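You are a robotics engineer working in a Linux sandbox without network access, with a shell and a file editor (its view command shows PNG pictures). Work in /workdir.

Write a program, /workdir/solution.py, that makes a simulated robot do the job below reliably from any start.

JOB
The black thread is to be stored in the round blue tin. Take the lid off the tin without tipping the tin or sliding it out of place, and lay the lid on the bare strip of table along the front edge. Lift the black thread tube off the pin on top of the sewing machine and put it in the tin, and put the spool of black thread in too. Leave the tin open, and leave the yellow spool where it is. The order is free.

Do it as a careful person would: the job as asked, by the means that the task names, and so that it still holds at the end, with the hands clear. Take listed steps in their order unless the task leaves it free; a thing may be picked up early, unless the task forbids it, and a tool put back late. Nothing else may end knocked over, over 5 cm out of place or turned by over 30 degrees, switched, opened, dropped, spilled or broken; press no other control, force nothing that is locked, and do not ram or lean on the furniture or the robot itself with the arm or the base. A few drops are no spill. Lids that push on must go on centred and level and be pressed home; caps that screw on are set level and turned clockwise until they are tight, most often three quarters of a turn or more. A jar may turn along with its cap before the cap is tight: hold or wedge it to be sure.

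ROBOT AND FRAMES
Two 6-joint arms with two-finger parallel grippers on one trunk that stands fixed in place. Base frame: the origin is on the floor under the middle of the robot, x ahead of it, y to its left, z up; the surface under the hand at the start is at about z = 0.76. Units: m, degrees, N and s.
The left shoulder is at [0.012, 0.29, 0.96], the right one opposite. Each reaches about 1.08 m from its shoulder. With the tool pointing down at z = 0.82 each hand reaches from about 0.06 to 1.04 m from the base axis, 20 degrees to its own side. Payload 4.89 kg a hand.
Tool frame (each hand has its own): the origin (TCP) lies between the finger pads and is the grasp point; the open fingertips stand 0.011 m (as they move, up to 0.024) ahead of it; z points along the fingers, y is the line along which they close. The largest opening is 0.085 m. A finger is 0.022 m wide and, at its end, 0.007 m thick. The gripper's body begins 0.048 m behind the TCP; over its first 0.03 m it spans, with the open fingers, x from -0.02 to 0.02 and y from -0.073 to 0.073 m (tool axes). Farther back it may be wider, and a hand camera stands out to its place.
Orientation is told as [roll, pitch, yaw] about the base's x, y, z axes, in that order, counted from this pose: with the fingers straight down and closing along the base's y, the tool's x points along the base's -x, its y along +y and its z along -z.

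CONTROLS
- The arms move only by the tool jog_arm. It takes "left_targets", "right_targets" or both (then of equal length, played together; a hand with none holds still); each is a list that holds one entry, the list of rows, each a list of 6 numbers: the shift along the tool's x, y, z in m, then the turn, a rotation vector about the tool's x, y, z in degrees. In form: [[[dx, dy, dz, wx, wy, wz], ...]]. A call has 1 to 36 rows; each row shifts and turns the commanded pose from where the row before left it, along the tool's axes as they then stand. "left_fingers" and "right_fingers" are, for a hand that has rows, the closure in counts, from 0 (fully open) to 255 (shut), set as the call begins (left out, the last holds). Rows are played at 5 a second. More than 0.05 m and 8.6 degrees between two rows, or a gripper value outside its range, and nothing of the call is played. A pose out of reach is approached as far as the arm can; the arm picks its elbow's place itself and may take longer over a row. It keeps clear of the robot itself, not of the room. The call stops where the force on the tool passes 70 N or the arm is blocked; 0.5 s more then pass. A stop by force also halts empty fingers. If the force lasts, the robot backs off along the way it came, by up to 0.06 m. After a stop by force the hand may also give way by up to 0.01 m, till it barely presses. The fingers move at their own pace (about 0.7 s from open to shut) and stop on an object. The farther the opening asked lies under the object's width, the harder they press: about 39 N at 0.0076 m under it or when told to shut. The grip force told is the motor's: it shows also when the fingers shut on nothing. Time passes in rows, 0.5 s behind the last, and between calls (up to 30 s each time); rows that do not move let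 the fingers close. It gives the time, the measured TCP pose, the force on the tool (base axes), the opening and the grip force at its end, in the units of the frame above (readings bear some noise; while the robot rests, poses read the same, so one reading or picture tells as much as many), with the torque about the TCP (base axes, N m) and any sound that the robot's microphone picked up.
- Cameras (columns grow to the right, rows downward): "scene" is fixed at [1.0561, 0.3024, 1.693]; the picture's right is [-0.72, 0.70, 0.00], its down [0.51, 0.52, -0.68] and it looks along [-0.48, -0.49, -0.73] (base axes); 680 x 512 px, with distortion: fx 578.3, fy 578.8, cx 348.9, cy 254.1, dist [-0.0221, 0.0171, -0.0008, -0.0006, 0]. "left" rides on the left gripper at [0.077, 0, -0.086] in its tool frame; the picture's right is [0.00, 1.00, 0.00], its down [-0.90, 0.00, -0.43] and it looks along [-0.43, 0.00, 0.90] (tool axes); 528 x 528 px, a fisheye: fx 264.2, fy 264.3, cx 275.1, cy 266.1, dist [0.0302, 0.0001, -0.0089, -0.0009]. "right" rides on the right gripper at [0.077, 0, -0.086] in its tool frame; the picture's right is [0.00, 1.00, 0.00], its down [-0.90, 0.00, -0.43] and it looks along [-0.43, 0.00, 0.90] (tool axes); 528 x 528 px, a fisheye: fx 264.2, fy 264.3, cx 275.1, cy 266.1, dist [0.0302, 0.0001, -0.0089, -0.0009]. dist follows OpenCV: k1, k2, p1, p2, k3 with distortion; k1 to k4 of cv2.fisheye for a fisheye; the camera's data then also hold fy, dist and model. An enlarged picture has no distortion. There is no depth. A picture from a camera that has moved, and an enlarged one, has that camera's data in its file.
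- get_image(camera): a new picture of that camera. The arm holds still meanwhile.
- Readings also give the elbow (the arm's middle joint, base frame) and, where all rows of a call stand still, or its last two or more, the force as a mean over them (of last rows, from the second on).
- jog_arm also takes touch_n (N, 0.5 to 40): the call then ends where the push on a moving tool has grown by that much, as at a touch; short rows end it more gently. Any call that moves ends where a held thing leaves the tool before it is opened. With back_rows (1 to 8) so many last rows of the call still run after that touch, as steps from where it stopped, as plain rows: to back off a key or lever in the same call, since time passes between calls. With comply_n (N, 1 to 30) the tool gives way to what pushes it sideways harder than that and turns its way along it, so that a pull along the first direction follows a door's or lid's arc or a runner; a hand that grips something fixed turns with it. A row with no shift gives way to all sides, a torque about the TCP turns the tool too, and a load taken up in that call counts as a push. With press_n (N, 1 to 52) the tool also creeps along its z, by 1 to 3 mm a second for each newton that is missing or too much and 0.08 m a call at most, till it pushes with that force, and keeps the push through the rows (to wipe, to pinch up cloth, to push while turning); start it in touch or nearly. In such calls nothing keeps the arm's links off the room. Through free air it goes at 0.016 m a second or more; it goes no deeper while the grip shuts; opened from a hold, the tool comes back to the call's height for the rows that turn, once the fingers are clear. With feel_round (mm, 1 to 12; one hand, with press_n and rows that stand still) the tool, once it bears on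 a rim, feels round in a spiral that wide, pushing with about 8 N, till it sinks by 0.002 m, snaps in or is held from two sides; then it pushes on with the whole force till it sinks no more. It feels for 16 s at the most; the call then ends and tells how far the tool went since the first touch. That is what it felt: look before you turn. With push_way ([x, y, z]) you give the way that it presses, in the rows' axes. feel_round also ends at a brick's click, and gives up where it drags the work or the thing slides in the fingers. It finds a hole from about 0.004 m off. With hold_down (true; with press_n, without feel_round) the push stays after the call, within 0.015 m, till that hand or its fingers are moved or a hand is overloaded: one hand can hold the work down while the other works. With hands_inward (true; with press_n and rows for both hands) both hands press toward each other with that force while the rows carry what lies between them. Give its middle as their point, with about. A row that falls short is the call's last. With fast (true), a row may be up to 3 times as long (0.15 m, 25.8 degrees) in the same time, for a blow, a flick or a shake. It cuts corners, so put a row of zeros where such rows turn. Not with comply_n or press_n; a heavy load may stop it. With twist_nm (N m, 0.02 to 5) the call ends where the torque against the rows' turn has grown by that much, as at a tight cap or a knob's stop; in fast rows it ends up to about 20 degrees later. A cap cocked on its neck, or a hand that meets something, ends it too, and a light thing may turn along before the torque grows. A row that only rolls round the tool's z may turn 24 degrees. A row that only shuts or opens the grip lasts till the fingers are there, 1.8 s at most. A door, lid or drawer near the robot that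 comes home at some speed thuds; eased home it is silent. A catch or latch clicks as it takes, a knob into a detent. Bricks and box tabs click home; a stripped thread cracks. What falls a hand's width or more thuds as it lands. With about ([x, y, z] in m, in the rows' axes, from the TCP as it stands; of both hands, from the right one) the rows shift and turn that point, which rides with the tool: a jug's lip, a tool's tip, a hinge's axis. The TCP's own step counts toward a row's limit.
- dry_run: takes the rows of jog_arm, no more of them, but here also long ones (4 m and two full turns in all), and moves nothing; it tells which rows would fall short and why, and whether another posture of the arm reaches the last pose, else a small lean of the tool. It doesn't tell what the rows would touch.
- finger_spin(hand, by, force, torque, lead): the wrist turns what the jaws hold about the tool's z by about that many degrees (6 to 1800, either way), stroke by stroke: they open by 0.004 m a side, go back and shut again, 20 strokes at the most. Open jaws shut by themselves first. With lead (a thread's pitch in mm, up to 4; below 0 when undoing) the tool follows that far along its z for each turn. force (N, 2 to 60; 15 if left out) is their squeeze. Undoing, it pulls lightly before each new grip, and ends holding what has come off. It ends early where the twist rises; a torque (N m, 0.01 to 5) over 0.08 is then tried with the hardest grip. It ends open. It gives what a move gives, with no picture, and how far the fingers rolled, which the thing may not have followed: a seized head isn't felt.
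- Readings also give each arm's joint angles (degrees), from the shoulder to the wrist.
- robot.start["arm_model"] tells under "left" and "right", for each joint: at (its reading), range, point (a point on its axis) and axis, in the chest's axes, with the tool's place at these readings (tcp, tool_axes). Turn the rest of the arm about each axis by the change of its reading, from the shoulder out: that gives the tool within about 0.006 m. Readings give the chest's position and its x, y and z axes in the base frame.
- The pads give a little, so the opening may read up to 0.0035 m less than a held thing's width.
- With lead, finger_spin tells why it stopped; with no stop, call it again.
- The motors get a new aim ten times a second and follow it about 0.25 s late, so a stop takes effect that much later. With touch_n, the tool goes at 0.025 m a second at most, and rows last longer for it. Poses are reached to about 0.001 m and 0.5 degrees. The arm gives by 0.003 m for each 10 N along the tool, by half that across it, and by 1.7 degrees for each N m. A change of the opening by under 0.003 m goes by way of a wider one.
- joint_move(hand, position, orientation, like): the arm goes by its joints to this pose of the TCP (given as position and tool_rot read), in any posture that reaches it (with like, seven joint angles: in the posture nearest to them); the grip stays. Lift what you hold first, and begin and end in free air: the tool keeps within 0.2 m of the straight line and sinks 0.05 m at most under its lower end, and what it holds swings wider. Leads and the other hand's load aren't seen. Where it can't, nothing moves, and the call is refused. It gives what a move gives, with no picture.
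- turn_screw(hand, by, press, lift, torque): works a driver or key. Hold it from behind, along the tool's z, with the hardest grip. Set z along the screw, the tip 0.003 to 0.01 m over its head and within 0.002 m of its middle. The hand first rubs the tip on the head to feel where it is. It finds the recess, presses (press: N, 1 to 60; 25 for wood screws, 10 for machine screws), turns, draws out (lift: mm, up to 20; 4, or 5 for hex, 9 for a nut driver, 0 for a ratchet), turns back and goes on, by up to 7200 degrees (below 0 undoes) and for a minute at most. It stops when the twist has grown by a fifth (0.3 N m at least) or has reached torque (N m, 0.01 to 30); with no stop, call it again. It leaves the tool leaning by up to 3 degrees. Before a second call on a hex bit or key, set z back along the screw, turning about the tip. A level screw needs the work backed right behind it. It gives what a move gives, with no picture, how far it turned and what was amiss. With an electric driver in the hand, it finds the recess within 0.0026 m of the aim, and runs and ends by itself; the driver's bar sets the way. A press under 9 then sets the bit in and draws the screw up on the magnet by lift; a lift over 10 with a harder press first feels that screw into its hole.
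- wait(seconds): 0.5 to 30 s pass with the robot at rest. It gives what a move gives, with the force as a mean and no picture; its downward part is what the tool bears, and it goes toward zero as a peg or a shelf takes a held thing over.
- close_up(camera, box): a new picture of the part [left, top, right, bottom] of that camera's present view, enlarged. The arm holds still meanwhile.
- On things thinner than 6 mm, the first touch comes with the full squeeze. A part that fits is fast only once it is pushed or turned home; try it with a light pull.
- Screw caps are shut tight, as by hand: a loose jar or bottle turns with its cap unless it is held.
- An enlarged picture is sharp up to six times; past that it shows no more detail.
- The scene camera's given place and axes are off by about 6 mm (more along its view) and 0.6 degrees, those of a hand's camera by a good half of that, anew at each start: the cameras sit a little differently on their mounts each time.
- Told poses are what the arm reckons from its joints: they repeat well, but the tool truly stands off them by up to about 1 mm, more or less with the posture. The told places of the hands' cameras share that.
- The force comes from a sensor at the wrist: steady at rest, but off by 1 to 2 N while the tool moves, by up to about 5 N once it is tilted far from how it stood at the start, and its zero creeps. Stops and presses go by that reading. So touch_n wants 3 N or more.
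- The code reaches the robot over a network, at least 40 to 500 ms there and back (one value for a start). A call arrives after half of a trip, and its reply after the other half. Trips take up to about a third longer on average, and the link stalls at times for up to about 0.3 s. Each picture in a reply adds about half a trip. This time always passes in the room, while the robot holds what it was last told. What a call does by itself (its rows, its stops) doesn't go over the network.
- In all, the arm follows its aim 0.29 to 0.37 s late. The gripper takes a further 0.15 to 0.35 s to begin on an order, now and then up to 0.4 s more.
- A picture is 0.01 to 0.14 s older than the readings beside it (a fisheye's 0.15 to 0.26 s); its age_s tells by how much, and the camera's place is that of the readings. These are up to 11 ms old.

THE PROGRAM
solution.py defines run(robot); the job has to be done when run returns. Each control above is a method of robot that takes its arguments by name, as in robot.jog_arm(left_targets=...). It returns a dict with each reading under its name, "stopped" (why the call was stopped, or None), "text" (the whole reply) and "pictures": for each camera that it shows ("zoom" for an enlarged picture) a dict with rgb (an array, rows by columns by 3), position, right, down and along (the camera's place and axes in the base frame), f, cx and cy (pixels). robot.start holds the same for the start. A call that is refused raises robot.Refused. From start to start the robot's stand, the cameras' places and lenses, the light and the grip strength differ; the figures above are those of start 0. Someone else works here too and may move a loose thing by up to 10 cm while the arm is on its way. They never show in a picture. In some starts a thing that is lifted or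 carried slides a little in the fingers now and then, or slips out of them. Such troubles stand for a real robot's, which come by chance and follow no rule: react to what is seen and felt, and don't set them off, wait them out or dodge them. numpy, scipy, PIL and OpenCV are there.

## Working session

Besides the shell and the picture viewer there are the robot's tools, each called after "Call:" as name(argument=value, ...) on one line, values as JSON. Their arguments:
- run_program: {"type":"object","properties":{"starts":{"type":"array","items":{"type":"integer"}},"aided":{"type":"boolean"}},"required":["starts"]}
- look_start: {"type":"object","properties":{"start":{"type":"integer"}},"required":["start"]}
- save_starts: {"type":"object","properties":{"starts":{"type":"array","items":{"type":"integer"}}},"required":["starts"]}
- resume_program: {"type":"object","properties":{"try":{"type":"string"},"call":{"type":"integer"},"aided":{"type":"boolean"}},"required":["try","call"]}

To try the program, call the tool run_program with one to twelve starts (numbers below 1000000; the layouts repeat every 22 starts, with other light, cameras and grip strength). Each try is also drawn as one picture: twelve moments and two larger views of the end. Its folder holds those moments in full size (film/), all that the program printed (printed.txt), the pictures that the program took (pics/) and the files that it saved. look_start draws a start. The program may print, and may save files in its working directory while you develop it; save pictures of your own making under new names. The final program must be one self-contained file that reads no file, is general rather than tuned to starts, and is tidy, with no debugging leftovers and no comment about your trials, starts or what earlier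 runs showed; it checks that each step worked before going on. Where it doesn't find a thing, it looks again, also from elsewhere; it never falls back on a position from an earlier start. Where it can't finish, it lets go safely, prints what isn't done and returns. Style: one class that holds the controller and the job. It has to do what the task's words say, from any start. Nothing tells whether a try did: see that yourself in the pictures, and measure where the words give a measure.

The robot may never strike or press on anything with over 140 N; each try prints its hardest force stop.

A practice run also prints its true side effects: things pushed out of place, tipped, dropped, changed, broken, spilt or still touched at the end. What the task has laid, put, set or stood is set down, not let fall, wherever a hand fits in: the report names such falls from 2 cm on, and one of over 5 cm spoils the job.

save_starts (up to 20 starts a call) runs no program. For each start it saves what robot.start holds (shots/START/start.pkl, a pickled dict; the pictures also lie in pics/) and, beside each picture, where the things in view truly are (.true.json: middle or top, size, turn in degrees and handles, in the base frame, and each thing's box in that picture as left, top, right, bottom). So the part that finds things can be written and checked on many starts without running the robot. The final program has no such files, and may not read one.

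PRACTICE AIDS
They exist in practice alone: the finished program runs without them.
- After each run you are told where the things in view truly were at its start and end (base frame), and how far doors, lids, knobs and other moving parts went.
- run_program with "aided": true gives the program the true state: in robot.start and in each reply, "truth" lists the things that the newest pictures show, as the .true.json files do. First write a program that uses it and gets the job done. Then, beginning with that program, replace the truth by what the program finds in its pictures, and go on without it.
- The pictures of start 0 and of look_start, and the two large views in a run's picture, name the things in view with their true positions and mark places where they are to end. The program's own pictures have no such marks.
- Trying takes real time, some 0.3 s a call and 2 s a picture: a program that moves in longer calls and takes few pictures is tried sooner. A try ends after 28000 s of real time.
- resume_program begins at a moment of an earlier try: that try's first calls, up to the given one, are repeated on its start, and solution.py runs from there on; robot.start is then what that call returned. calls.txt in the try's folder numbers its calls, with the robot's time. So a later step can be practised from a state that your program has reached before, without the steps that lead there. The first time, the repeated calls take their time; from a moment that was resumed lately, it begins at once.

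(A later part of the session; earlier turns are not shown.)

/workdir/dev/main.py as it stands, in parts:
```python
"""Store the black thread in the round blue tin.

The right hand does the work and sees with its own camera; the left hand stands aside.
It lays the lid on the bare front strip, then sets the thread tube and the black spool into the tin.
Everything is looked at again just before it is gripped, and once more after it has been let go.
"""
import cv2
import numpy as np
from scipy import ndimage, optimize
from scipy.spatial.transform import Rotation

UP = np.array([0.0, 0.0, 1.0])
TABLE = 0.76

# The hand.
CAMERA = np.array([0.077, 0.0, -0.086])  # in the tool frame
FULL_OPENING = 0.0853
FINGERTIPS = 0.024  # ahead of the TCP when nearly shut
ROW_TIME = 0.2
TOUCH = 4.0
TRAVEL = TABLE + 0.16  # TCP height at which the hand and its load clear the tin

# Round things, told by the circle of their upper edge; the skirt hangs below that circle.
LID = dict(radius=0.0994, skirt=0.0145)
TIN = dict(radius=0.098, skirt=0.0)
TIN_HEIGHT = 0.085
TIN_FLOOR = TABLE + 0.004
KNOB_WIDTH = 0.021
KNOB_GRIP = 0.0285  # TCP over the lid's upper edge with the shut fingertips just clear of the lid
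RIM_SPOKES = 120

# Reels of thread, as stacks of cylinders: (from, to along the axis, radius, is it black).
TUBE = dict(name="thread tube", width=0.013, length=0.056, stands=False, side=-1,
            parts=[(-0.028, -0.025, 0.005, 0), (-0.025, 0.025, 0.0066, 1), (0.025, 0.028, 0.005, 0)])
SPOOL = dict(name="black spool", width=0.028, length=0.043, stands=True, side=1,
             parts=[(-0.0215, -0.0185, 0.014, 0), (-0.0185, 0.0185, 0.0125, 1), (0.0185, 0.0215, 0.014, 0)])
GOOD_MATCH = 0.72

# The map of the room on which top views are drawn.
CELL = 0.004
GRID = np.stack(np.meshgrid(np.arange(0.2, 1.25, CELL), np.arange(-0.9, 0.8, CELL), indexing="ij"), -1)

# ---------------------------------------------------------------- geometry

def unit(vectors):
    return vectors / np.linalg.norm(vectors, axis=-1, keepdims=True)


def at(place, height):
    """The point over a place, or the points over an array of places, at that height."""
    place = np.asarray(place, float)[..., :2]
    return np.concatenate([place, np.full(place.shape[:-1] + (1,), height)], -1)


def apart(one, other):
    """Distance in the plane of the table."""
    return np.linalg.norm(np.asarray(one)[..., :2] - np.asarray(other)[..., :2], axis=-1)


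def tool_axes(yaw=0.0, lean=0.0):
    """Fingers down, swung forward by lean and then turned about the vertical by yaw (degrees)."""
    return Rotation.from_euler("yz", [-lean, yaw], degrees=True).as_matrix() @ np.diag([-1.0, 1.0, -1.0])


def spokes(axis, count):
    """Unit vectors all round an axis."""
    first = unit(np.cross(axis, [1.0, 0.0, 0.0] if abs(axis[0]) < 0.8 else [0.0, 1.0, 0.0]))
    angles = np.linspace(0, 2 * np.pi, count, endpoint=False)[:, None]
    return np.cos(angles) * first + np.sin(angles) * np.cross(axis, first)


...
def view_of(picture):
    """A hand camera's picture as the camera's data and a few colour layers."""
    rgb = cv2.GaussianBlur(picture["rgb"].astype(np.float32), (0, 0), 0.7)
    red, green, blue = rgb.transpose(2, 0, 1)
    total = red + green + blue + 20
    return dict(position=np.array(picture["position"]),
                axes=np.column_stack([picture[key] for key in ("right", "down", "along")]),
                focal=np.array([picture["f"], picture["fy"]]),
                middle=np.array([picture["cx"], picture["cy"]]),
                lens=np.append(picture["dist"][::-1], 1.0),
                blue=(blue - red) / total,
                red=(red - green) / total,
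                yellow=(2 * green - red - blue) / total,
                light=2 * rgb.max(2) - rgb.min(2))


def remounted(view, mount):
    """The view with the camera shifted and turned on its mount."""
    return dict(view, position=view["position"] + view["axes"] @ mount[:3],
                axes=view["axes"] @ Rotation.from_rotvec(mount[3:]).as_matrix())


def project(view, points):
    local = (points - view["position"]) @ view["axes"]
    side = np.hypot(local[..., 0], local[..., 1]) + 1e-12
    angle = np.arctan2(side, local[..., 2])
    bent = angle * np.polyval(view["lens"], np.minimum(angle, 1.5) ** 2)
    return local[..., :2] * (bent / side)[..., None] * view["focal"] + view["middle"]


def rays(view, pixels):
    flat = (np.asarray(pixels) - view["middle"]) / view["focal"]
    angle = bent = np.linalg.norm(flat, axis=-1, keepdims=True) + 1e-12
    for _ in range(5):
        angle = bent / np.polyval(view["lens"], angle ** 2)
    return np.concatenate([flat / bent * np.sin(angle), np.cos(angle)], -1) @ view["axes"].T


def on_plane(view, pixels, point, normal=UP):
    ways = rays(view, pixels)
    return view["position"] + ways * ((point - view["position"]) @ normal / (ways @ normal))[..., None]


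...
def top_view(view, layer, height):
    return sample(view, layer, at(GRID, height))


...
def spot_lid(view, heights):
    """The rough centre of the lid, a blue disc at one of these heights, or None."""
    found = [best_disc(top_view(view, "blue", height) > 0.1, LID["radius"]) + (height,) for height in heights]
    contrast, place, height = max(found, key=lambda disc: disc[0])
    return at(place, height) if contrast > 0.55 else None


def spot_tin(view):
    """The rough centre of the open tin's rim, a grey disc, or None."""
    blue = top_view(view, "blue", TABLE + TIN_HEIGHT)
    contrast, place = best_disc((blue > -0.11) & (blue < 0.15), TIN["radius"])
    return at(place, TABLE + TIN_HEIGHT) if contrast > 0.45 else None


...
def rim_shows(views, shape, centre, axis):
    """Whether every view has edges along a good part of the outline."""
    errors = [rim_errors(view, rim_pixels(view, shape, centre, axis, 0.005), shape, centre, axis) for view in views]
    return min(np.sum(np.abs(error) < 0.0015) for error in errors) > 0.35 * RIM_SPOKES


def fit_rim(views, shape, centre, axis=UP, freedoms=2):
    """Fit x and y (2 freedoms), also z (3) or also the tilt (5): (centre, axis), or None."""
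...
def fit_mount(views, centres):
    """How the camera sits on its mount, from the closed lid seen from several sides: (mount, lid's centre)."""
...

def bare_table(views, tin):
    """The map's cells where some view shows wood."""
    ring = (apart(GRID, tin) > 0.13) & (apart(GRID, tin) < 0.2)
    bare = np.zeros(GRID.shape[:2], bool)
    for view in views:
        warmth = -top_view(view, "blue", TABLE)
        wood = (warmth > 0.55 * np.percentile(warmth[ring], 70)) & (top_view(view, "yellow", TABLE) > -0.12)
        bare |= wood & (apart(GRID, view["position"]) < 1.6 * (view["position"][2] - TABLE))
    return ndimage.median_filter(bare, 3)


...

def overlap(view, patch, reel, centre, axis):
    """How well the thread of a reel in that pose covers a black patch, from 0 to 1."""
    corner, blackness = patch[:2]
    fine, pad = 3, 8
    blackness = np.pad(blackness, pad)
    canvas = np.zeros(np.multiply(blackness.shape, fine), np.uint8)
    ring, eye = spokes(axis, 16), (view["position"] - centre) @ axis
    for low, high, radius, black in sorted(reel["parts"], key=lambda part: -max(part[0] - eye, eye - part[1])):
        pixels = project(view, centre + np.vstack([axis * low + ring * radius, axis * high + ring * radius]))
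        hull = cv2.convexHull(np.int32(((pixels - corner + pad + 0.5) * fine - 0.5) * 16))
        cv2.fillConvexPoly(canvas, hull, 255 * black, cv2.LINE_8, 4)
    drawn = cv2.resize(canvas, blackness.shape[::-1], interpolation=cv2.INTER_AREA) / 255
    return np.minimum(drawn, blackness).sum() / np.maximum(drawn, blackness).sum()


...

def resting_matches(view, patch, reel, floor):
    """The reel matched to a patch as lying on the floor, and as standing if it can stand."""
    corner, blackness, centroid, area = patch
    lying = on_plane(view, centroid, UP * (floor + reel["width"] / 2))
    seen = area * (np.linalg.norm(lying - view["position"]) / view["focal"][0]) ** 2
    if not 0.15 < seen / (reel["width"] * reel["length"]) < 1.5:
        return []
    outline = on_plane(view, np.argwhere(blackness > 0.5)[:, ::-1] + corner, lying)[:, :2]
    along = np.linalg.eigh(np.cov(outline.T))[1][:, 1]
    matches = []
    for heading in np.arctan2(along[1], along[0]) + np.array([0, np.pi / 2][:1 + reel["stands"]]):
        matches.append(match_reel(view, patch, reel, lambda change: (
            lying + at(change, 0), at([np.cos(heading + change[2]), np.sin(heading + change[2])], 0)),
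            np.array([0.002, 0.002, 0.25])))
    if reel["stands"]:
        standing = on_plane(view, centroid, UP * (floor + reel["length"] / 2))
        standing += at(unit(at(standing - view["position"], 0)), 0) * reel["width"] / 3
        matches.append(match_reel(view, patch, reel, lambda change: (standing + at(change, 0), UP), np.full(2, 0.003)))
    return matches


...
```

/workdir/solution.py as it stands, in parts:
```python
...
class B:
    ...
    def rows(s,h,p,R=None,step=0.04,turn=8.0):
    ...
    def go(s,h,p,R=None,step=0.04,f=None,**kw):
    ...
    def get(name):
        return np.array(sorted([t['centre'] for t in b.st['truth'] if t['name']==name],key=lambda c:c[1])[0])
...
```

```bash
cd /workdir && python - <<'EOF'
import re
s=open('dev/main.py').read()
head_end=s.index('# ---------------------------------------------------------------- geometry')
head='''"""Store the black thread in the round blue tin.

The right hand does the work and sees with its own camera; the left hand stands aside.
It lays the lid on the bare front strip, then sets the thread tube and the black spool into the tin.
Everything is looked at again just before it is gripped, and once more after it has been let go.
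"""
from functools import partial

import cv2
import numpy as np
from scipy import ndimage, optimize
from scipy.spatial.transform import Rotation

UP = np.array([0.0, 0.0, 1.0])
TABLE = 0.76
ATTEMPTS = 3

# The hand.
CAMERA = np.array([0.077, 0.0, -0.086])  # in the tool frame
FULL_OPENING = 0.0853
FINGERTIPS = 0.024  # ahead of the TCP when nearly shut
TOUCH = 4.0
MAX_ROWS = 36
TRAVEL = TABLE + 0.16  # TCP height at which the hand and its load clear the tin
LEFT_ASIDE = np.array([0.35, 0.55, 1.15])
LOOKOUTS = [np.array([x, y, TABLE + 0.36]) for x in (0.42, 0.6) for y in (-0.55, -0.35, -0.15, 0.05, 0.22)]

# Round things, told by the circle of their upper edge; the skirt hangs below that circle.
LID = dict(name="lid", width=0.021, radius=0.0994, skirt=0.0145)  # the width is the knob's
TIN = dict(radius=0.098, skirt=0.0)
TIN_HEIGHT = 0.085
TIN_FLOOR = TABLE + 0.004
LID_HEIGHT = 0.034
LID_WEIGHT = 1.6
KNOB_GRIP = 0.029  # TCP over the lid's upper edge with the shut fingertips just clear of the lid
RIM_SPOKES = 120

# Reels of thread, as stacks of cylinders: (from, to along the axis, radius, is it black).
TUBE = dict(name="thread tube", width=0.013, length=0.056, stands=False,
            parts=[(-0.028, -0.0245, 0.005, 0), (-0.0245, 0.0245, 0.0063, 1), (0.0245, 0.028, 0.005, 0)])
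SPOOL = dict(name="black spool", width=0.028, length=0.043, stands=True,
             parts=[(-0.0215, -0.016, 0.014, 0), (-0.016, 0.016, 0.012, 1), (0.016, 0.0215, 0.014, 0)])
GOOD_MATCH = 0.74

# The map of the room on which top views are drawn.
CELL = 0.004
GRID = np.stack(np.meshgrid(np.arange(0.2, 1.25, CELL), np.arange(-0.9, 0.8, CELL), indexing="ij"), -1)


'''
s=head+s[head_end:]
s=s.replace('''                red=(red - green) / total,
''','')
a=s.index('def bare_table'); b=s.index('def overlap')
s=s[:a]+'''def bare_table(view, tin):
    """The map's cells where the view shows plain wood, like that round the tin."""
    ring = np.abs(apart(GRID, tin) - 0.18) < 0.04
    warmth, yellow = -top_view(view, "blue", TABLE), top_view(view, "yellow", TABLE)
    wood = (warmth > 0.55 * np.percentile(warmth[ring], 70)) & (np.abs(yellow) < 0.12)
    return wood & (apart(GRID, view["position"]) < 1.6 * (view["position"][2] - TABLE))


def lid_places(bare, tin, margin):
    """The map's cells where the lid would lie along the front edge, that far from everything else."""
    room = ndimage.distance_transform_edt(ndimage.median_filter(bare, 3) & (apart(GRID, tin) > TIN["radius"]))
    free = room * CELL > LID["radius"] + margin
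    return free & (GRID[..., 0] < GRID[..., 0][free].min(initial=np.inf) + 0.07 - 2 * margin)


def spot_yellow(view, near):
    """The rough place of the yellow spool if it stands close to another place, or None."""
    yellow = (top_view(view, "yellow", TABLE + SPOOL["length"] / 2) > 0.15) & (apart(GRID, near) < 0.15)
    return np.median(GRID[yellow], 0) if yellow.sum() > 5 else None


def floor_only(view, tin):
    """The view with all but the tin's floor blanked, so that its dark wall doesn't run into the thread."""
    outline = project(view, at(tin, TIN_FLOOR) + spokes(UP, 60) * (TIN["radius"] - 0.006))
    floor = cv2.fillPoly(np.zeros(view["light"].shape, np.uint8), [np.int32(outline)], 1) > 0
    return dict(view, light=np.where(floor, view["light"], np.median(view["light"][floor])))


def black_patches(view, wanted):
    """Compact patches much darker than what is round them: (corner, blackness in a window, centroid, area)."""
    light, patches = view["light"], []
    for level in np.geomspace(20, 260, 13):
        count, labels, stats, centroids = cv2.connectedComponentsWithStats((light < level).astype(np.uint8))
        for label in range(1, count):
            left, top, width, height, area = stats[label]
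            if area < 40 or max(width, height) > 130 or min(left, top) < 6 or not wanted(centroids[label], area):
                continue
            window = np.s_[top - 6:top + height + 6, left - 6:left + width + 6]
            away = ndimage.distance_transform_edt(labels[window] != label)
            inner, outer = np.median(light[window][away == 0]), np.median(light[window][(away > 2) & (away < 5)])
            if outer > 1.8 * inner and 0.2 < (level - inner) / (outer - inner) < 0.65:
                blackness = np.clip(1.5 - 2 * (light[window] - inner) / (outer - inner), 0, 1) * (away < 2)
                patches.append((np.array([left - 6, top - 6]), blackness, centroids[label], area))
    return patches


'''+s[b:]
a=s.index('def resting_matches')
s=s[:a]+'''def resting_matches(view, patch, reel):
    """The reel matched to a patch as lying, and as standing if it can stand."""
    corner, blackness, centroid, _ = patch
    lying = on_plane(view, centroid, UP * (TABLE + reel["width"] / 2))
    outline = on_plane(view, np.argwhere(blackness > 0.5)[:, ::-1] + corner, lying)[:, :2]
    along = np.linalg.eigh(np.cov(outline.T))[1][:, 1]
    matches = []
    for heading in np.arctan2(along[1], along[0]) + np.radians([0, 60, 120] if reel["stands"] else [0]):
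        matches.append(match_reel(view, patch, reel, lambda change: (
            lying + at(change, 0), at([np.cos(heading + change[2]), np.sin(heading + change[2])], 0)),
            np.array([0.002, 0.002, 0.25])))
    if reel["stands"]:
        standing = on_plane(view, centroid, UP * (TABLE + reel["length"] / 2))
        standing += unit(at(standing - view["position"], 0)) * reel["width"] / 3
        matches.append(match_reel(view, patch, reel, lambda change: (standing + at(change, 0), UP), np.full(2, 0.003)))
    return matches


def spot_resting(view, reel, near, radius):
    """The reel as it rests on the table or in the tin, within radius of a place: (centre, axis), or None."""
    def wanted(pixel, area):
        point = on_plane(view, pixel, UP * TABLE)
        size = area * (np.linalg.norm(point - view["position"]) / view["focal"][0]) ** 2
        return (rays(view, pixel)[2] < -0.5 and apart(point, near) < radius
                and 0.08 < size / (reel["width"] * reel["length"]) < 1.6)

    matches = [match for patch in black_patches(view, wanted) for match in resting_matches(view, patch, reel)]
    score, centre, axis = max(matches, key=lambda match: match[0], default=(0, None, None))
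    return (centre, axis) if score > GOOD_MATCH else None


def spot_on_pin(view, near, radius):
    """The centre of the tube as it stands high above the table, within radius of a point, or None."""
    def by_size(pixel, area):
        low, high, thread_radius, _ = TUBE["parts"][1]
        distance = view["focal"][0] * np.sqrt((high - low) * 2 * thread_radius / area)
        return view["position"] + rays(view, pixel) * distance

    def wanted(point):
        return np.linalg.norm(point - near) < radius and point[2] > TABLE + 0.12

    matches = []
    for patch in black_patches(view, lambda pixel, area: wanted(by_size(pixel, area))):
        point, way = by_size(*patch[2:]), rays(view, patch[2])
        frame = np.vstack([spokes(way, 4)[:2], way])
        matches.append(match_reel(view, patch, TUBE, lambda change: (point + change @ frame, UP),
                                  np.array([0.001, 0.001, 0.008])))
    score, centre, _ = max(matches, key=lambda match: match[0], default=(0, None, None))
    return centre if score > GOOD_MATCH and wanted(centre) else None


# ---------------------------------------------------------------- choosing a grip

def hand_outline(opening):
    """Points on the fingers, their links, the gripper's body and the camera, in the tool frame."""
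    half = opening / 2
    levels = [(-0.011, 0.011, half + 0.008, 0.022), (-0.013, 0.013, half + 0.016, -0.012),
              (-0.02, 0.02, half + 0.032, -0.035), (-0.02, 0.02, max(half + 0.032, 0.065), -0.055),
              (-0.04, 0.04, 0.065, -0.08), (0.055, 0.1, 0.025, -0.062)]
    return np.array([(x, y, z) for back, front, side, z in levels
                     for x in np.linspace(back, front, 3) for y in np.linspace(-side, side, 9)])


def choose_grip(reel, centre, axis, obstacles):
    """The grip from above with most room from upright cylinders (place, radius, top): (pose, width)."""
    stands = axis[2] > 0.5
    heading = np.degrees(np.arctan2(axis[1], axis[0]))
    grips = []
    for yaw in np.arange(-135, 136, 15) if stands else heading + np.arange(-270, 271, 90):
        axes = tool_axes(yaw)
        endwise = abs(axes[:, 1] @ axis) > 0.5
        width = reel["length" if endwise else "width"]
        for slide in (0, -0.007, 0.007) if abs(yaw) <= 135 else ():
            position = at(centre, TABLE + FINGERTIPS + (0.006 if stands else 0.0015)) + axes[:, 0] * slide
            points = position + hand_outline(width + 0.024) @ axes.T
            room = min(np.maximum(apart(points, place) - radius, points[:, 2] - top).min()
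                       for place, radius, top in obstacles)
            merit = min(room, 0.012) - 0.00003 * abs(yaw) - 0.006 * endwise - 0.5 * abs(slide)
            grips.append((merit, position, axes, width))
    return max(grips, key=lambda grip: grip[0])[1:]


# ---------------------------------------------------------------- the controller and the job

class ThreadStower:
    """Steps that go wrong raise RuntimeError; they are then begun anew, with a fresh look."""

    def __init__(self, robot):
        self.robot = robot
        self.state = robot.start
        self.mount = None
        self.bare = np.zeros(GRID.shape[:2], bool)
        self.tin = None  # the centre of its rim
        self.held = None
        self.last_at = {}  # where each thing was last seen or held
        self.handled = set()

    # Moving.

    def pose(self, hand="right"):
        turn = Rotation.from_euler("xyz", self.state[hand + "_tool_rot"], degrees=True)
        return np.array(self.state[hand + "_position"]), turn.as_matrix() @ tool_axes()

    def play(self, rows, hand="right", **options):
        """Play rows and watch the load; tells why they were stopped, if they were."""
        for first in range(0, len(rows), MAX_ROWS):
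            self.state = self.robot.jog_arm(**{hand + "_targets": [rows[first:first + MAX_ROWS]]}, **options)
            if self.held:
                name = self.held["name"]
                self.last_at[name] = self.pose()[0]
                if self.state["right_opening"] < self.held["width"] / 2:
                    self.held = None
                    raise RuntimeError(f"the {name} slipped out of the fingers")
            if self.state["stopped"]:
                break
        return self.state["stopped"]

    def rows_to(self, position, axes, step, eased, hand="right"):
        """Rows along the straight line to a pose, none longer than step."""
        start, start_axes = self.pose(hand)
        turn = np.zeros(3) if axes is None else Rotation.from_matrix(start_axes.T @ axes).as_rotvec()
        count = max(np.linalg.norm(position - start) / step, np.degrees(np.linalg.norm(turn)) / 8)
        shares = np.linspace(0, 1, int(count * (np.pi / 2 if eased else 1)) + 2)
        if eased:
            shares = np.append(np.sin(shares * np.pi / 2) ** 2, 1)
        return [np.append((position - start) @ start_axes @ Rotation.from_rotvec(turn * done).as_matrix() * share,
                          np.degrees(turn) * share).tolist() for done, share in zip(shares, np.diff(shares))]

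    def move(self, position, axes=None, step=0.04, hand="right"):
        """Go to a pose through free air."""
        stopped = self.play(self.rows_to(position, axes, step, True, hand), hand)
        if stopped or np.linalg.norm(self.pose(hand)[0] - position) > 0.008:
            raise RuntimeError(stopped or "a pose is out of reach")

    def feel(self, position, axes=None):
        """Go slowly toward a pose till something is touched; tells how far short of it the tool is."""
        self.play(self.rows_to(position, axes, 0.004, False), touch_n=TOUCH)
        return np.linalg.norm(self.pose()[0] - position)

    def rise(self, height, step=0.03):
        position = self.pose()[0]
        if position[2] < height:
            self.move(at(position, height), step=step)

    def open_to(self, opening):
        self.held = None
        self.play([[0.0] * 6], right_fingers=int(np.clip(255 * (1 - opening / FULL_OPENING), 0, 255)))

    def grip(self, thing, width):
        self.open_to(0)
        if abs(self.state["right_opening"] - width + 0.001) > 0.004:
            self.open_to(width + 0.024)
            raise RuntimeError(f"the fingers didn't close on the {thing['name']}")
        self.held = thing

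    def release(self):
        self.open_to(self.state["right_opening"] + 0.018)

    def weigh(self):
        self.state = self.robot.wait(seconds=0.6)
        return -self.state["right_mean force"][2]

    def let_go(self):
        """Set down whatever the fingers still hold, and raise the hand."""
        holding, self.held = self.held, None
        self.play([[0.0] * 6] * 3)
        if holding and self.state["right_opening"] > holding["width"] / 2:
            self.feel(at(self.pose()[0], TABLE + FINGERTIPS))
            self.release()
        position = self.pose()[0]
        self.play(self.rows_to(at(position, max(position[2] + 0.07, TRAVEL)), None, 0.02, True))

    # Looking.

    def look(self, camera=None, axes=tool_axes()):
        """A view from where the camera is, or from a place that it goes to first."""
        if camera is not None:
            self.move(camera - axes @ CAMERA, axes)
        view = view_of(self.robot.get_image(camera="right")["pictures"]["right"])
        return view if self.mount is None else remounted(view, self.mount)

    def survey(self, near):
        """Views of the table from one lookout after another, those close to a place first."""
        for lookout in sorted(LOOKOUTS, key=lambda lookout: apart(lookout, near)):
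            yield self.look(lookout)

    def calibrate(self):
        """Find the closed tin, and learn from three views of its lid how the camera sits on its mount."""
        heights = [TABLE + TIN_HEIGHT + 0.0005]
        lid = first_found(spot_lid(view, heights) for view in self.survey(self.pose()[0]))
        if lid is None:
            raise RuntimeError("the tin is not to be seen")
        views = [self.look(at(lid, TABLE + height), tool_axes(yaw)) for height, yaw in ((0.36, 70), (0.3, -70), (0.32, 0))]
        centres = [spot_lid(view, heights) for view in views]
        if any(centre is None for centre in centres):
            raise RuntimeError("the tin is no longer where it was")
        mount, lid = fit_mount(views, centres)
        views = [remounted(view, mount) for view in views]
        if np.linalg.norm(mount[:3]) > 0.015 or not rim_shows(views, LID, lid, UP):
            raise RuntimeError("the views of the tin don't agree")
        self.mount, self.tin, self.last_at["lid"] = mount, at(lid, TABLE + TIN_HEIGHT), lid
        for view in views:
            self.bare |= bare_table(view, self.tin)

    def find_lid(self):
        """The lid on the tin, on the table or leaning: the centre of its upper edge and its axis."""
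        heights = TABLE + np.linspace(LID["skirt"], TIN_HEIGHT, 3)
        for view in self.survey(self.last_at["lid"]):
            rough = spot_lid(view, heights)
            if rough is None:
                continue
            views = [self.look(at(rough + [-0.03, side, 0], TABLE + 0.33)) for side in (0.08, -0.08)]
            lid = first_found(fit_rim(views, LID, on_plane(views[0], project(views[0], rough), UP * height), freedoms=5)
                              for height in sorted(heights, key=lambda height: abs(height - rough[2])))
            if lid and lid[1][2] > np.cos(np.radians(3)):
                lid = fit_rim(views, LID, lid[0], freedoms=3)
            if lid:
                self.last_at["lid"] = lid[0]
                return lid
        raise RuntimeError("the lid is not to be seen")

    def find_tin(self):
        for view in self.survey(self.tin):
            rough = spot_tin(view)
            rim = rough is not None and fit_rim([self.look(at(rough, TABLE + 0.3))], TIN, rough)
            if rim:
                self.tin = rim[0]
                return
        raise RuntimeError("the open tin is not to be seen")

    def find_on_pin(self):
        """The tube's centre if it stands on the sewing machine, else None."""
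        ahead = at(self.tin + [0.4, 0, 0], TABLE + 0.2)
        for side, height in ((0, 0.29), (-0.15, 0.32), (0.15, 0.32)):
            far = spot_on_pin(self.look(at(self.tin + [0.08, side, 0], TABLE + height), tool_axes(lean=65)), ahead, 0.3)
            if far is not None:
                near = first_found(spot_on_pin(self.look(far + [-0.2, 0, above], tool_axes(lean=75)), far, 0.05)
                                   for above in (0.055, 0.08))
                if near is not None:
                    return near
        return None

    def find_on_table(self, reel):
        """The reel's centre and axis as it rests outside the tin."""
        for view in self.survey(self.last_at.get(reel["name"], self.tin)):
            found = spot_resting(view, reel, view["position"], 0.35)
            if found and apart(found[0], self.tin) > TIN["radius"]:
                return found + (spot_yellow(view, found[0]),)
        raise RuntimeError(f"the {reel['name']} is not to be seen")

    # The lid.

    def choose_lid_place(self):
        """A place on the bare strip, beside the tin."""
        wish = self.tin - [0, 0.26, 0]
        for view in self.survey(wish):
            self.bare |= bare_table(view, self.tin)
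            places = GRID[lid_places(self.bare, self.tin, 0.015)]
            if len(places):
                beside = places[apart(places, places[apart(places, wish).argmin()]) < 0.03]
                return beside.mean(0)
        raise RuntimeError("there is no room for the lid")

    def lay_lid(self):
        if self.mount is None:
            self.calibrate()
        self.handled.discard("lid")
        place = self.choose_lid_place()
        centre, axis = self.find_lid()
        axes = Rotation.from_rotvec(np.cross(UP, axis)).as_matrix() @ tool_axes()
        self.open_to(0.05)
        self.move(at(centre, TRAVEL + 0.03), axes)
        self.move(centre + axis * (KNOB_GRIP + 0.05), axes)
        seen = fit_rim([self.look()], LID, centre, axis)
        if not seen or apart(seen[0], centre) > 0.01:
            raise RuntimeError("the lid is no longer where it was")
        knob = seen[0] + axis * KNOB_GRIP
        self.move(knob + axis * 0.04, axes)
        short = self.feel(knob, axes)
        if short > 0.008:
            raise RuntimeError("something is in the way over the lid")
        empty = self.weigh()
        self.grip(LID, LID["width"])
        self.rise(knob[2] + 0.012, step=0.003)
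        if self.weigh() - empty > LID_WEIGHT + 1.5:
            raise RuntimeError("the tin comes up with the lid")
        self.rise(TRAVEL + 0.1 * np.linalg.norm(axis[:2]), step=0.02)
        self.move(at(place, TRAVEL), tool_axes(), step=0.03)
        down = TABLE + LID["skirt"] + KNOB_GRIP
        self.move(at(place, down + 0.025), tool_axes(), step=0.025)
        if self.feel(at(place, down - 0.006), tool_axes()) > 0.022:
            raise RuntimeError("the lid came down on something")
        self.release()
        self.handled.add("lid")
        self.rise(TRAVEL)

    def lid_is_laid(self):
        if "lid" not in self.handled:
            return False
        centre, axis = self.find_lid()
        flat = axis[2] == 1 and centre[2] < TABLE + LID["skirt"] + 0.007
        return flat and np.any(apart(GRID[lid_places(self.bare, self.tin, 0)], centre) < CELL)

    # The thread.

    def take_from_pin(self, tube):
        axes = tool_axes(lean=75)
        position = tube + UP * 0.006 - axes[:, 2] * 0.008
        self.open_to(0.05)
        self.move(position - axes[:, 2] * 0.05, axes, step=0.025)
        if self.feel(position, axes) > 0.004:
            raise RuntimeError("something is in the way of the thread tube")
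        self.grip(TUBE, TUBE["width"])
        self.move(position + UP * (TUBE["length"] + 0.008), axes, step=0.012)
        self.move(self.pose()[0] - [0.15, 0, 0], axes)

    def take_from_table(self, reel):
        centre, axis, yellow = self.find_on_table(reel)
        obstacles = [(self.tin, TIN["radius"], self.tin[2]), (self.last_at["lid"], LID["radius"], TABLE + LID_HEIGHT)]
        if yellow is not None:
            obstacles.append((yellow, SPOOL["width"] / 2 + 0.005, TABLE + SPOOL["length"]))
        for _ in range(4):
            position, axes, width = choose_grip(reel, centre, axis, obstacles)
            self.rise(TRAVEL)
            self.open_to(width + 0.024)
            self.move(at(position, TRAVEL), axes)
            self.feel(position + UP * 0.055, axes)
            seen = spot_resting(self.look(), reel, centre, 0.12)
            if not seen:
                raise RuntimeError(f"the {reel['name']} is no longer where it was")
            settled = apart(seen[0], centre) < 0.008 and abs(seen[1] @ axis) > 0.97
            position += at(seen[0] - centre, 0)
            centre, axis = seen
            self.last_at[reel["name"]] = centre
            if settled:
                break
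        else:
            raise RuntimeError(f"the {reel['name']} doesn't stay put")
        self.move(position + UP * 0.05, axes)
        if self.feel(position, axes) > 0.004:
            raise RuntimeError(f"something is in the way of the {reel['name']}")
        self.grip(reel, width)
        self.rise(TRAVEL, step=0.02)

    def set_in_tin(self, reel):
        """Set the held reel on the tin's floor, off centre and away from what is there already."""
        inside = [place for name, place in self.last_at.items()
                  if name != reel["name"] and apart(place, self.tin) < TIN["radius"]]
        axes = max((tool_axes(yaw) for yaw in range(-90, 91, 30)), key=lambda axes: sum(
            apart(self.tin - axes[:, 0] * 0.035, place) for place in inside))
        for _ in range(4):
            spot = self.tin - axes[:, 0] * 0.035
            self.move(at(spot, TRAVEL), axes, step=0.03)
            rim = fit_rim([self.look()], TIN, self.tin)
            if rim and apart(rim[0], self.tin) < 0.006:
                self.feel(at(spot, TIN_FLOOR + FINGERTIPS - 0.006), axes)
                if self.pose()[0][2] < TIN_FLOOR + FINGERTIPS + 0.022:
                    self.release()
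                    self.rise(TRAVEL, step=0.02)
                    return
                self.rise(TRAVEL, step=0.02)
            self.find_tin()
        raise RuntimeError(f"the {reel['name']} can't be got into the tin")

    def store(self, reel):
        self.handled.add(reel["name"])
        self.find_tin()
        tube = self.find_on_pin() if reel is TUBE else None
        if tube is None:
            self.take_from_table(reel)
        else:
            self.take_from_pin(tube)
        self.set_in_tin(reel)

    def is_stored(self, reel):
        if reel["name"] not in self.handled:
            return False
        self.find_tin()
        for shift in ([0, -0.075, 0], [0, 0.075, 0], [-0.075, 0, 0], [0.075, 0, 0]):
            view = floor_only(self.look(at(self.tin + shift, TRAVEL - CAMERA[2])), self.tin)
            found = spot_resting(view, reel, self.tin, TIN["radius"] + 0.01)
            if found:
                self.last_at[reel["name"]] = found[0]
                return True
        return False

    # The job.

    def attempt(self, action):
        """The action's result, or None after letting go if it went wrong."""
        try:
            return action()
        except (RuntimeError, self.robot.Refused) as trouble:
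            print(f"Trouble: {trouble}.")
            self.let_go()
            return None

    def achieve(self, step, is_done):
        for _ in range(ATTEMPTS):
            if self.attempt(is_done):
                return True
            self.attempt(step)
        return bool(self.attempt(is_done))

    def run(self):
        steps = {"lay the lid on the front strip": (self.lay_lid, self.lid_is_laid)}
        for reel in (TUBE, SPOOL):
            steps[f"put the {reel['name']} in the tin"] = (partial(self.store, reel), partial(self.is_stored, reel))
        self.attempt(partial(self.move, LEFT_ASIDE, hand="left"))
        for _ in range(2):  # the second round finds what has come undone, and does it again
            undone = [name for name, step in steps.items() if not self.achieve(*step)]
        self.attempt(partial(self.rise, TABLE + 0.3))
        for name in undone:
            print(f"Not done: {name}.")
        if not undone:
            print("Done: the lid lies on the front strip, and the tube and the black spool are in the open tin.")


def run(robot):
    ThreadStower(robot).run()
'''
s=s.replace('''def tool_axes(yaw''','''def first_found(results):
    return next((result for result in results if result is not None), None)


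def tool_axes(yaw''')
open('dev/main.py','w').write(s)
EOF
cat > dev/trace.py <<'EOF'


# ======== dev tracing (not part of the final program) ========
import builtins as _b, time as _time
_log=open('log.txt','w')
def _L(*a): _b.print(*a,file=_log,flush=True)
def _fmt(x):
    if isinstance(x,np.ndarray): return np.round(x,4).tolist() if x.size<=6 else f'<{x.shape}>'
    if isinstance(x,(tuple,list)): return [_fmt(i) for i in x][:4]
    if isinstance(x,dict): return x.get('name','<dict>')
    if isinstance(x,(float,np.floating)): return round(float(x),4)
    return x
_scores=[]
_mr=match_reel
def match_reel(*a):
    r=_mr(*a); _scores.append((round(r[0],2),np.round(r[1],3).tolist(),int(r[2][2]))); return r
def _wrapf(name):
    f=globals()[name]
    def g(*a,**k):
        _scores.clear(); t=_time.process_time(); r=f(*a,**k)
        extra=''
        if _scores:
            sc=sorted(_scores,reverse=True); other=[s for s in sc if apart(s[1],sc[0][1])>.02][:1]
            extra=f'best {sc[0]} other {other}'
        _L('     ',name,[_fmt(x) for x in a if isinstance(x,dict) and 'name' in x],'->',_fmt(r),extra,f'{_time.process_time()-t:.1f}s'); return r
    globals()[name]=g
for _n in 'spot_lid spot_tin fit_rim fit_mount spot_yellow spot_resting spot_on_pin choose_grip'.split(): _wrapf(_n)
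def _wrapm(name):
    f=getattr(ThreadStower,name)
    def g(self,*a,**k):
        _L(f'== {name}',[_fmt(x) for x in a]); r=f(self,*a,**k); _L(f'== {name} ->',_fmt(r)); return r
    setattr(ThreadStower,name,g)
for _n in 'calibrate find_lid find_tin find_on_pin find_on_table choose_lid_place lay_lid lid_is_laid take_from_pin take_from_table set_in_tin is_stored let_go weigh'.split(): _wrapm(_n)
def print(*a):
    _b.print(*a); _L('PRINT',*a)
class _Robot:
    def __init__(s,r): s.r=r; s.start=r.start; s.Refused=r.Refused; s.n=0; s.hook=None
    def __getattr__(s,name):
        def call(**k):
            if s.hook: s.hook(s,name,k)
            rep=getattr(s.r,name)(**k); s.n+=1; s.last=rep
            if name=='get_image':
                tr=[(t['name'][-5:],t['centre'],t['tilt']) for t in rep.get('truth',[])]
                _L(f'  #{s.n} pic',tr)
            else:
                heard=rep['text'].split('heard')[1][:20].strip() if 'heard' in rep['text'] else ''
                _L(f"  #{s.n} t={rep.get('t')} {name[:4]} {rep['right_position']} {rep['right_tool_rot']} F={rep['right_contact_force']} o={rep['right_opening']}",'touch' if 'touch_n' in k else '',heard,('STOP '+rep['stopped'][:110]) if rep['stopped'] else '')
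            return rep
        return call
def run(robot):
    r=_Robot(robot); job=ThreadStower(r)
    if 'inject' in globals(): inject(r,job)
    job.run()
EOF
cat dev/main.py dev/trace.py > solution.py; python -c "
import ast;ast.parse(open('solution.py').read())"; awk 'length>120' dev/main.py; wc -l dev/main.py
```

```text
        views = [self.look(at(lid, TABLE + height), tool_axes(yaw)) for height, yaw in ((0.36, 70), (0.3, -70), (0.32, 0))]
713 dev/main.py
```

Call:
run_program(starts=[0,1], aided=true)

```text
start 0: the program crashed; ended at 7 s after 3 calls; force stops 0; side effects: none; picture: runs/007_start0/film.png
truly, at the start (base frame, m): trimmings tin middle [0.555, -0.14, 0.802], turned -90.0 degrees; thread tube middle [0.989, -0.118, 0.965], turned -90.0 degrees; thread spool middle [0.575, 0.11, 0.781], turned -90.0 degrees; lid middle [0.555, -0.14, 0.848], turned -90.0 degrees; thread spool middle [0.535, 0.23, 0.781], turned -90.0 degrees
truly, at the end (base frame, m): trimmings tin middle [0.555, -0.14, 0.802], turned -90.0 degrees; thread tube middle [0.989, -0.118, 0.965], turned -90.0 degrees; thread spool middle [0.575, 0.11, 0.781], turned -90.0 degrees; lid middle [0.555, -0.14, 0.848], turned -90.0 degrees; pink cloth scrap middle [0.742, -0.358, 0.761], its own corners [[0.688, -0.425, 0.76], [0.79, -0.432, 0.765], [0.797, -0.292, 0.761], [0.697, -0.285, 0.761]], 100% lying open; blue denim patch middle [0.737, -0.495, 0.762], its own corners [[0.69, -0.553, 0.761], [0.774, -0.552, 0.763], [0.782, -0.438, 0.761], [0.699, -0.439, 0.762]], 100% lying open; empty bobbin middle [0.752, -0.596, 0.77], turned -90.0 degrees
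Traceback (most recent call last):
  File "solution.py", line 766, in run
    job.run()
    ~~~~~~~^^
  File "solution.py", line 704, in run
    undone = [name for name, step in steps.items() if not self.achieve(*step)]
                                                          ~~~~~~~~~~~~^^^^^^^
  File "solution.py", line 695, in achieve
    self.attempt(step)
    ~~~~~~~~~~~~^^^^^^
  File "solution.py", line 685, in attempt
    return action()
  File "solution.py", line 744, in g
    _L(f'== {name}',[_fmt(x) for x in a]); r=f(self,*a,**k); _L(f'== {name} ->',_fmt(r)); return r
                                             ~^^^^^^^^^^^^^
  File "solution.py", line 559, in lay_lid
    self.calibrate()
    ~~~~~~~~~~~~~~^^
  File "solution.py", line 744, in g
    _L(f'== {name}',[_fmt(x) for x in a]); r=f(self,*a,**k); _L(f'== {name} ->',_fmt(r)); return r
                                             ~^^^^^^^^^^^^^
  File "solution.py", line 483, in calibrate
    lid = first_found(spot_lid(view, heights) for view in self.survey(self.pose()[0]))
  File "solution.py", line 68, in first_found
    return next((result for result in results if result is not None), None)
  File "solution.py", line 68, in <genexpr>
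    return next((result for result in results if result is not None), None)
                                      ^^^^^^^
  File "solution.py", line 483, in <genexpr>
    lid = first_found(spot_lid(view, heights) for view in self.survey(self.pose()[0]))
                                                          ~~~~~~~~~~~^^^^^^^^^^^^^^^^
  File "solution.py", line 478, in survey
    yield self.look(lookout)
          ~~~~~~~~~^^^^^^^^^
  File "solution.py", line 472, in look
    view = view_of(self.robot.get_image(camera="right")["pictures"]["right"])
                   ~~~~~~~~~~~~~~~~~~~~^^^^^^^^^^^^^^^^
  File "solution.py", line 756, in call
    tr=[(t['name'][-5:],t['centre'],t['tilt']) for t in rep.get('truth',[])]
                                    ~^^^^^^^^
KeyError: 'tilt'

start 1: the program crashed; ended at 7 s after 3 calls; force stops 0; side effects: none; picture: runs/007_start1/film.png
truly, at the start (base frame, m): trimmings tin middle [0.455, -0.14, 0.802], turned -90.0 degrees; thread tube middle [0.889, -0.118, 0.965], turned -90.0 degrees; thread spool middle [0.475, 0.11, 0.781], turned -90.0 degrees; lid middle [0.455, -0.14, 0.848], turned -90.0 degrees; pink cloth scrap middle [0.642, -0.358, 0.761], its own corners [[0.588, -0.426, 0.76], [0.689, -0.432, 0.765], [0.697, -0.293, 0.761], [0.597, -0.285, 0.761]], 100% lying open; blue denim patch middle [0.637, -0.495, 0.762], its own corners [[0.59, -0.553, 0.761], [0.674, -0.553, 0.763], [0.682, -0.438, 0.761], [0.599, -0.439, 0.762]], 100% lying open
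truly, at the end (base frame, m): trimmings tin middle [0.455, -0.14, 0.802], turned -90.0 degrees; thread tube middle [0.889, -0.118, 0.965], turned -90.0 degrees; thread spool middle [0.475, 0.11, 0.781], turned -90.0 degrees; lid middle [0.455, -0.14, 0.848], turned -90.0 degrees; pink cloth scrap middle [0.642, -0.358, 0.761], its own corners [[0.588, -0.426, 0.76], [0.689, -0.432, 0.765], [0.697, -0.293, 0.761], [0.597, -0.285, 0.761]], 100% lying open; blue denim patch middle [0.637, -0.495, 0.762], its own corners [[0.59, -0.553, 0.761], [0.674, -0.553, 0.763], [0.682, -0.438, 0.761], [0.599, -0.439, 0.762]], 100% lying open; motor pedal middle [0.764, -0.48, 0.796], turned to -0.0 degrees (shut 0.0, open 12.0); stitch length lever middle [0.845, -0.254, 0.878], slid to 0.008 (shut 0.0, open 0.045); empty bobbin middle [0.652, -0.596, 0.77], turned -90.0 degrees; foot control middle [0.76, -0.48, 0.771], turned -90.0 degrees; bobbin middle [0.688, -0.593, 0.77], turned -90.0 degrees; hand wheel middle [0.888, -0.327, 0.91], turned to 0.0 degrees (shut 0.0, open 360.0); bobbin middle [0.684, -0.622, 0.77], turned -90.0 degrees; bobbin dish middle [0.67, -0.63, 0.768], turned -90.0 degrees; needle threader middle [0.836, -0.332, 0.761], turned -90.0 degrees; needle threader middle [0.838, -0.311, 0.765], turned 97.0 degrees
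truly, parts that move: motor pedal turns from 0 (shut) to 12 (open) degrees: -0 at the start, -0 to -0 on the way, -0 at the end; stitch length lever slides from 0 (shut) to 45 (open) mm: 8 at the start, 8 to 8 on the way, 8 at the end; hand wheel turns from 0 (shut) to 360 (open) degrees: 0 at the start, 0 to 0 on the way, 0 at the end
Traceback (most recent call last):
  File "solution.py", line 766, in run
    job.run()
    ~~~~~~~^^
  File "solution.py", line 704, in run
    undone = [name for name, step in steps.items() if not self.achieve(*step)]
                                                          ~~~~~~~~~~~~^^^^^^^
  File "solution.py", line 695, in achieve
    self.attempt(step)
    ~~~~~~~~~~~~^^^^^^
  File "solution.py", line 685, in attempt
    return action()
  File "solution.py", line 744, in g
    _L(f'== {name}',[_fmt(x) for x in a]); r=f(self,*a,**k); _L(f'== {name} ->',_fmt(r)); return r
                                             ~^^^^^^^^^^^^^
  File "solution.py", line 559, in lay_lid
    self.calibrate()
    ~~~~~~~~~~~~~~^^
  File "solution.py", line 744, in g
    _L(f'== {name}',[_fmt(x) for x in a]); r=f(self,*a,**k); _L(f'== {name} ->',_fmt(r)); return r
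                                             ~^^^^^^^^^^^^^
  File "solution.py", line 483, in calibrate
    lid = first_found(spot_lid(view, heights) for view in self.survey(self.pose()[0]))
  File "solution.py", line 68, in first_found
    return next((result for result in results if result is not None), None)
  File "solution.py", line 68, in <genexpr>
    return next((result for result in results if result is not None), None)
                                      ^^^^^^^
  File "solution.py", line 483, in <genexpr>
    lid = first_found(spot_lid(view, heights) for view in self.survey(self.pose()[0]))
                                                          ~~~~~~~~~~~^^^^^^^^^^^^^^^^
  File "solution.py", line 478, in survey
    yield self.look(lookout)
          ~~~~~~~~~^^^^^^^^^
  File "solution.py", line 472, in look
    view = view_of(self.robot.get_image(camera="right")["pictures"]["right"])
                   ~~~~~~~~~~~~~~~~~~~~^^^^^^^^^^^^^^^^
  File "solution.py", line 756, in call
    tr=[(t['name'][-5:],t['centre'],t['tilt']) for t in rep.get('truth',[])]
                                    ~^^^^^^^^
KeyError: 'tilt'
```

```bash
cd /workdir && sed -i "s/for t in rep.get('truth',\[\])\]/for t in rep.get('truth',[]) if t['name'] in ('lid','trimmings tin','thread tube','thread spool')]/" dev/trace.py && cat dev/main.py dev/trace.py > solution.py; grep -n "^def \|^class " dev/main.py | awk -F'[ (]' '{print $1,$2}' | tr '\n' ' '
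```

```text
52:def unit 56:def at 62:def apart 67:def first_found 71:def tool_axes 76:def spokes 85:def view_of 100:def remounted 106:def project 114:def rays 122:def on_plane 127:def sample 133:def top_view 139:def best_disc 148:def spot_lid 155:def spot_tin 162:def rim_pixels 176:def rim_errors 183:def rim_shows 189:def fit_rim 206:def fit_mount 222:def bare_table 230:def lid_places 237:def spot_yellow 243:def floor_only 250:def black_patches 268:def overlap 283:def match_reel 294:def resting_matches 312:def spot_resting 325:def spot_on_pin 347:def hand_outline 357:def choose_grip 378:class ThreadStower: 712:def run 
```

Call:
run_program(starts=[0,1], aided=true)

```text
start 0: the program ran to its end; ended at 190 s after 108 calls; force stops 0; side effects: none; picture: runs/008_start0/film.png
truly, at the start (base frame, m): trimmings tin middle [0.555, -0.14, 0.802], turned -90.0 degrees; thread tube middle [0.989, -0.118, 0.965], turned -90.0 degrees; thread spool middle [0.575, 0.11, 0.781], turned -90.0 degrees; lid middle [0.555, -0.14, 0.848], turned -90.0 degrees; thread spool middle [0.535, 0.23, 0.781], turned -90.0 degrees
truly, at the end (base frame, m): trimmings tin middle [0.555, -0.14, 0.802], turned -90.0 degrees; thread tube middle [0.552, -0.173, 0.77], turned 180.0 degrees; thread spool middle [0.556, -0.106, 0.785], turned 13.0 degrees; lid middle [0.551, -0.4, 0.777], turned -90.0 degrees; pink cloth scrap middle [0.742, -0.358, 0.761], its own corners [[0.688, -0.425, 0.76], [0.79, -0.432, 0.765], [0.797, -0.292, 0.761], [0.697, -0.285, 0.761]], 100% lying open; stitch length lever middle [0.945, -0.253, 0.878], slid to 0.008 (shut 0.0, open 0.045); hand wheel middle [0.988, -0.327, 0.91], turned to 0.0 degrees (shut 0.0, open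 360.0); foot pressure knob middle [1.0, -0.037, 0.967], turned to 0.0 degrees (shut 0.0, open 300.0); thread take-up lever middle [0.988, -0.021, 0.94], slid to -0.0002 (shut -0.008, open 0.02); blue denim patch middle [0.737, -0.495, 0.762], its own corners [[0.69, -0.553, 0.761], [0.774, -0.552, 0.763], [0.782, -0.438, 0.761], [0.699, -0.439, 0.762]], 100% lying open; winder spindle middle [1.037, -0.259, 0.942], turned to 0.0 degrees (shut 0.0, open 360.0); bobbin winder latch middle [1.037, -0.25, 0.938], slid to 0.0 (shut 0.0, open 0.008); thread tension dial middle [0.988, -0.02, 0.904], turned to 120.0 degrees (shut 0.0, open 240.0); needle threader middle [0.938, -0.311, 0.765], turned 97.0 degrees; motor pedal middle [0.864, -0.48, 0.796], turned to -0.0 degrees (shut 0.0, open 12.0); winder tyre middle [1.043, -0.309, 0.922], turned to 0.0 degrees (shut 0.0, open 360.0)
truly, parts that move: thread take-up lever slides from -8 (shut) to 20 (open) mm: -0.2 at the start, -0.2 to -0.2 on the way, -0.2 at the end; foot pressure knob turns from 0 (shut) to 300 (open) degrees: 0 at the start, 0 to 0 on the way, 0 at the end; thread tension dial turns from 0 (shut) to 240 (open) degrees: 120 at the start, 120 to 120 on the way, 120 at the end; stitch length lever slides from 0 (shut) to 45 (open) mm: 8 at the start, 8 to 8 on the way, 8 at the end; needle bar slides from -2 (shut) to 32 (open) mm: -0.2 at the start, -0.2 to -0.2 on the way, -0.2 at the end; motor pedal turns from 0 (shut) to 12 (open) degrees: -0 at the start, -0 to -0 on the way, -0 at the end; hand wheel turns from 0 (shut) to 360 (open) degrees: 0 at the start, 0 to 0 on the way, 0 at the end; bobbin winder latch slides from 0 (shut) to 8 (open) mm: 0 at the start, 0 to 0 on the way, 0 at the end
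Done: the lid lies on the front strip, and the tube and the black spool are in the open tin.

start 1: the program ran to its end; ended at 196 s after 116 calls; force stops 0; side effects: none; picture: runs/008_start1/film.png
truly, at the start (base frame, m): trimmings tin middle [0.455, -0.14, 0.802], turned -90.0 degrees; thread tube middle [0.889, -0.118, 0.965], turned -90.0 degrees; thread spool middle [0.475, 0.11, 0.781], turned -90.0 degrees; lid middle [0.455, -0.14, 0.848], turned -90.0 degrees; pink cloth scrap middle [0.642, -0.358, 0.761], its own corners [[0.588, -0.426, 0.76], [0.689, -0.432, 0.765], [0.697, -0.293, 0.761], [0.597, -0.285, 0.761]], 100% lying open; blue denim patch middle [0.637, -0.495, 0.762], its own corners [[0.59, -0.553, 0.761], [0.674, -0.553, 0.763], [0.682, -0.438, 0.761], [0.599, -0.439, 0.762]], 100% lying open
truly, at the end (base frame, m): trimmings tin middle [0.455, -0.14, 0.802], turned -90.0 degrees; thread tube middle [0.454, -0.174, 0.77], turned 180.0 degrees; thread spool middle [0.456, -0.104, 0.785], turned 0.0 degrees; lid middle [0.455, -0.4, 0.777], turned -91.0 degrees; pink cloth scrap middle [0.642, -0.358, 0.761], its own corners [[0.588, -0.426, 0.76], [0.689, -0.432, 0.765], [0.697, -0.293, 0.761], [0.597, -0.285, 0.761]], 100% lying open; stitch length lever middle [0.845, -0.254, 0.878], slid to 0.008 (shut 0.0, open 0.045)
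truly, parts that move: motor pedal turns from 0 (shut) to 12 (open) degrees: -0 at the start, -0 to -0 on the way, -0 at the end; stitch length lever slides from 0 (shut) to 45 (open) mm: 8 at the start, 8 to 8 on the way, 8 at the end; hand wheel turns from 0 (shut) to 360 (open) degrees: 0 at the start, 0 to 0 on the way, 0 at the end; thread take-up lever slides from -8 (shut) to 20 (open) mm: -0.2 at the start, -0.2 to -0.2 on the way, -0.2 at the end; foot pressure knob turns from 0 (shut) to 300 (open) degrees: 0 at the start, 0 to 0 on the way, 0 at the end; thread tension dial turns from 0 (shut) to 240 (open) degrees: 120 at the start, 120 to 120 on the way, 120 at the end; needle bar slides from -2 (shut) to 32 (open) mm: -0.2 at the start, -0.2 to -0.2 on the way, -0.2 at the end; bobbin winder latch slides from 0 (shut) to 8 (open) mm: 0 at the start, 0 to 0 on the way, 0 at the end
Done: the lid lies on the front strip, and the tube and the black spool are in the open tin.
```

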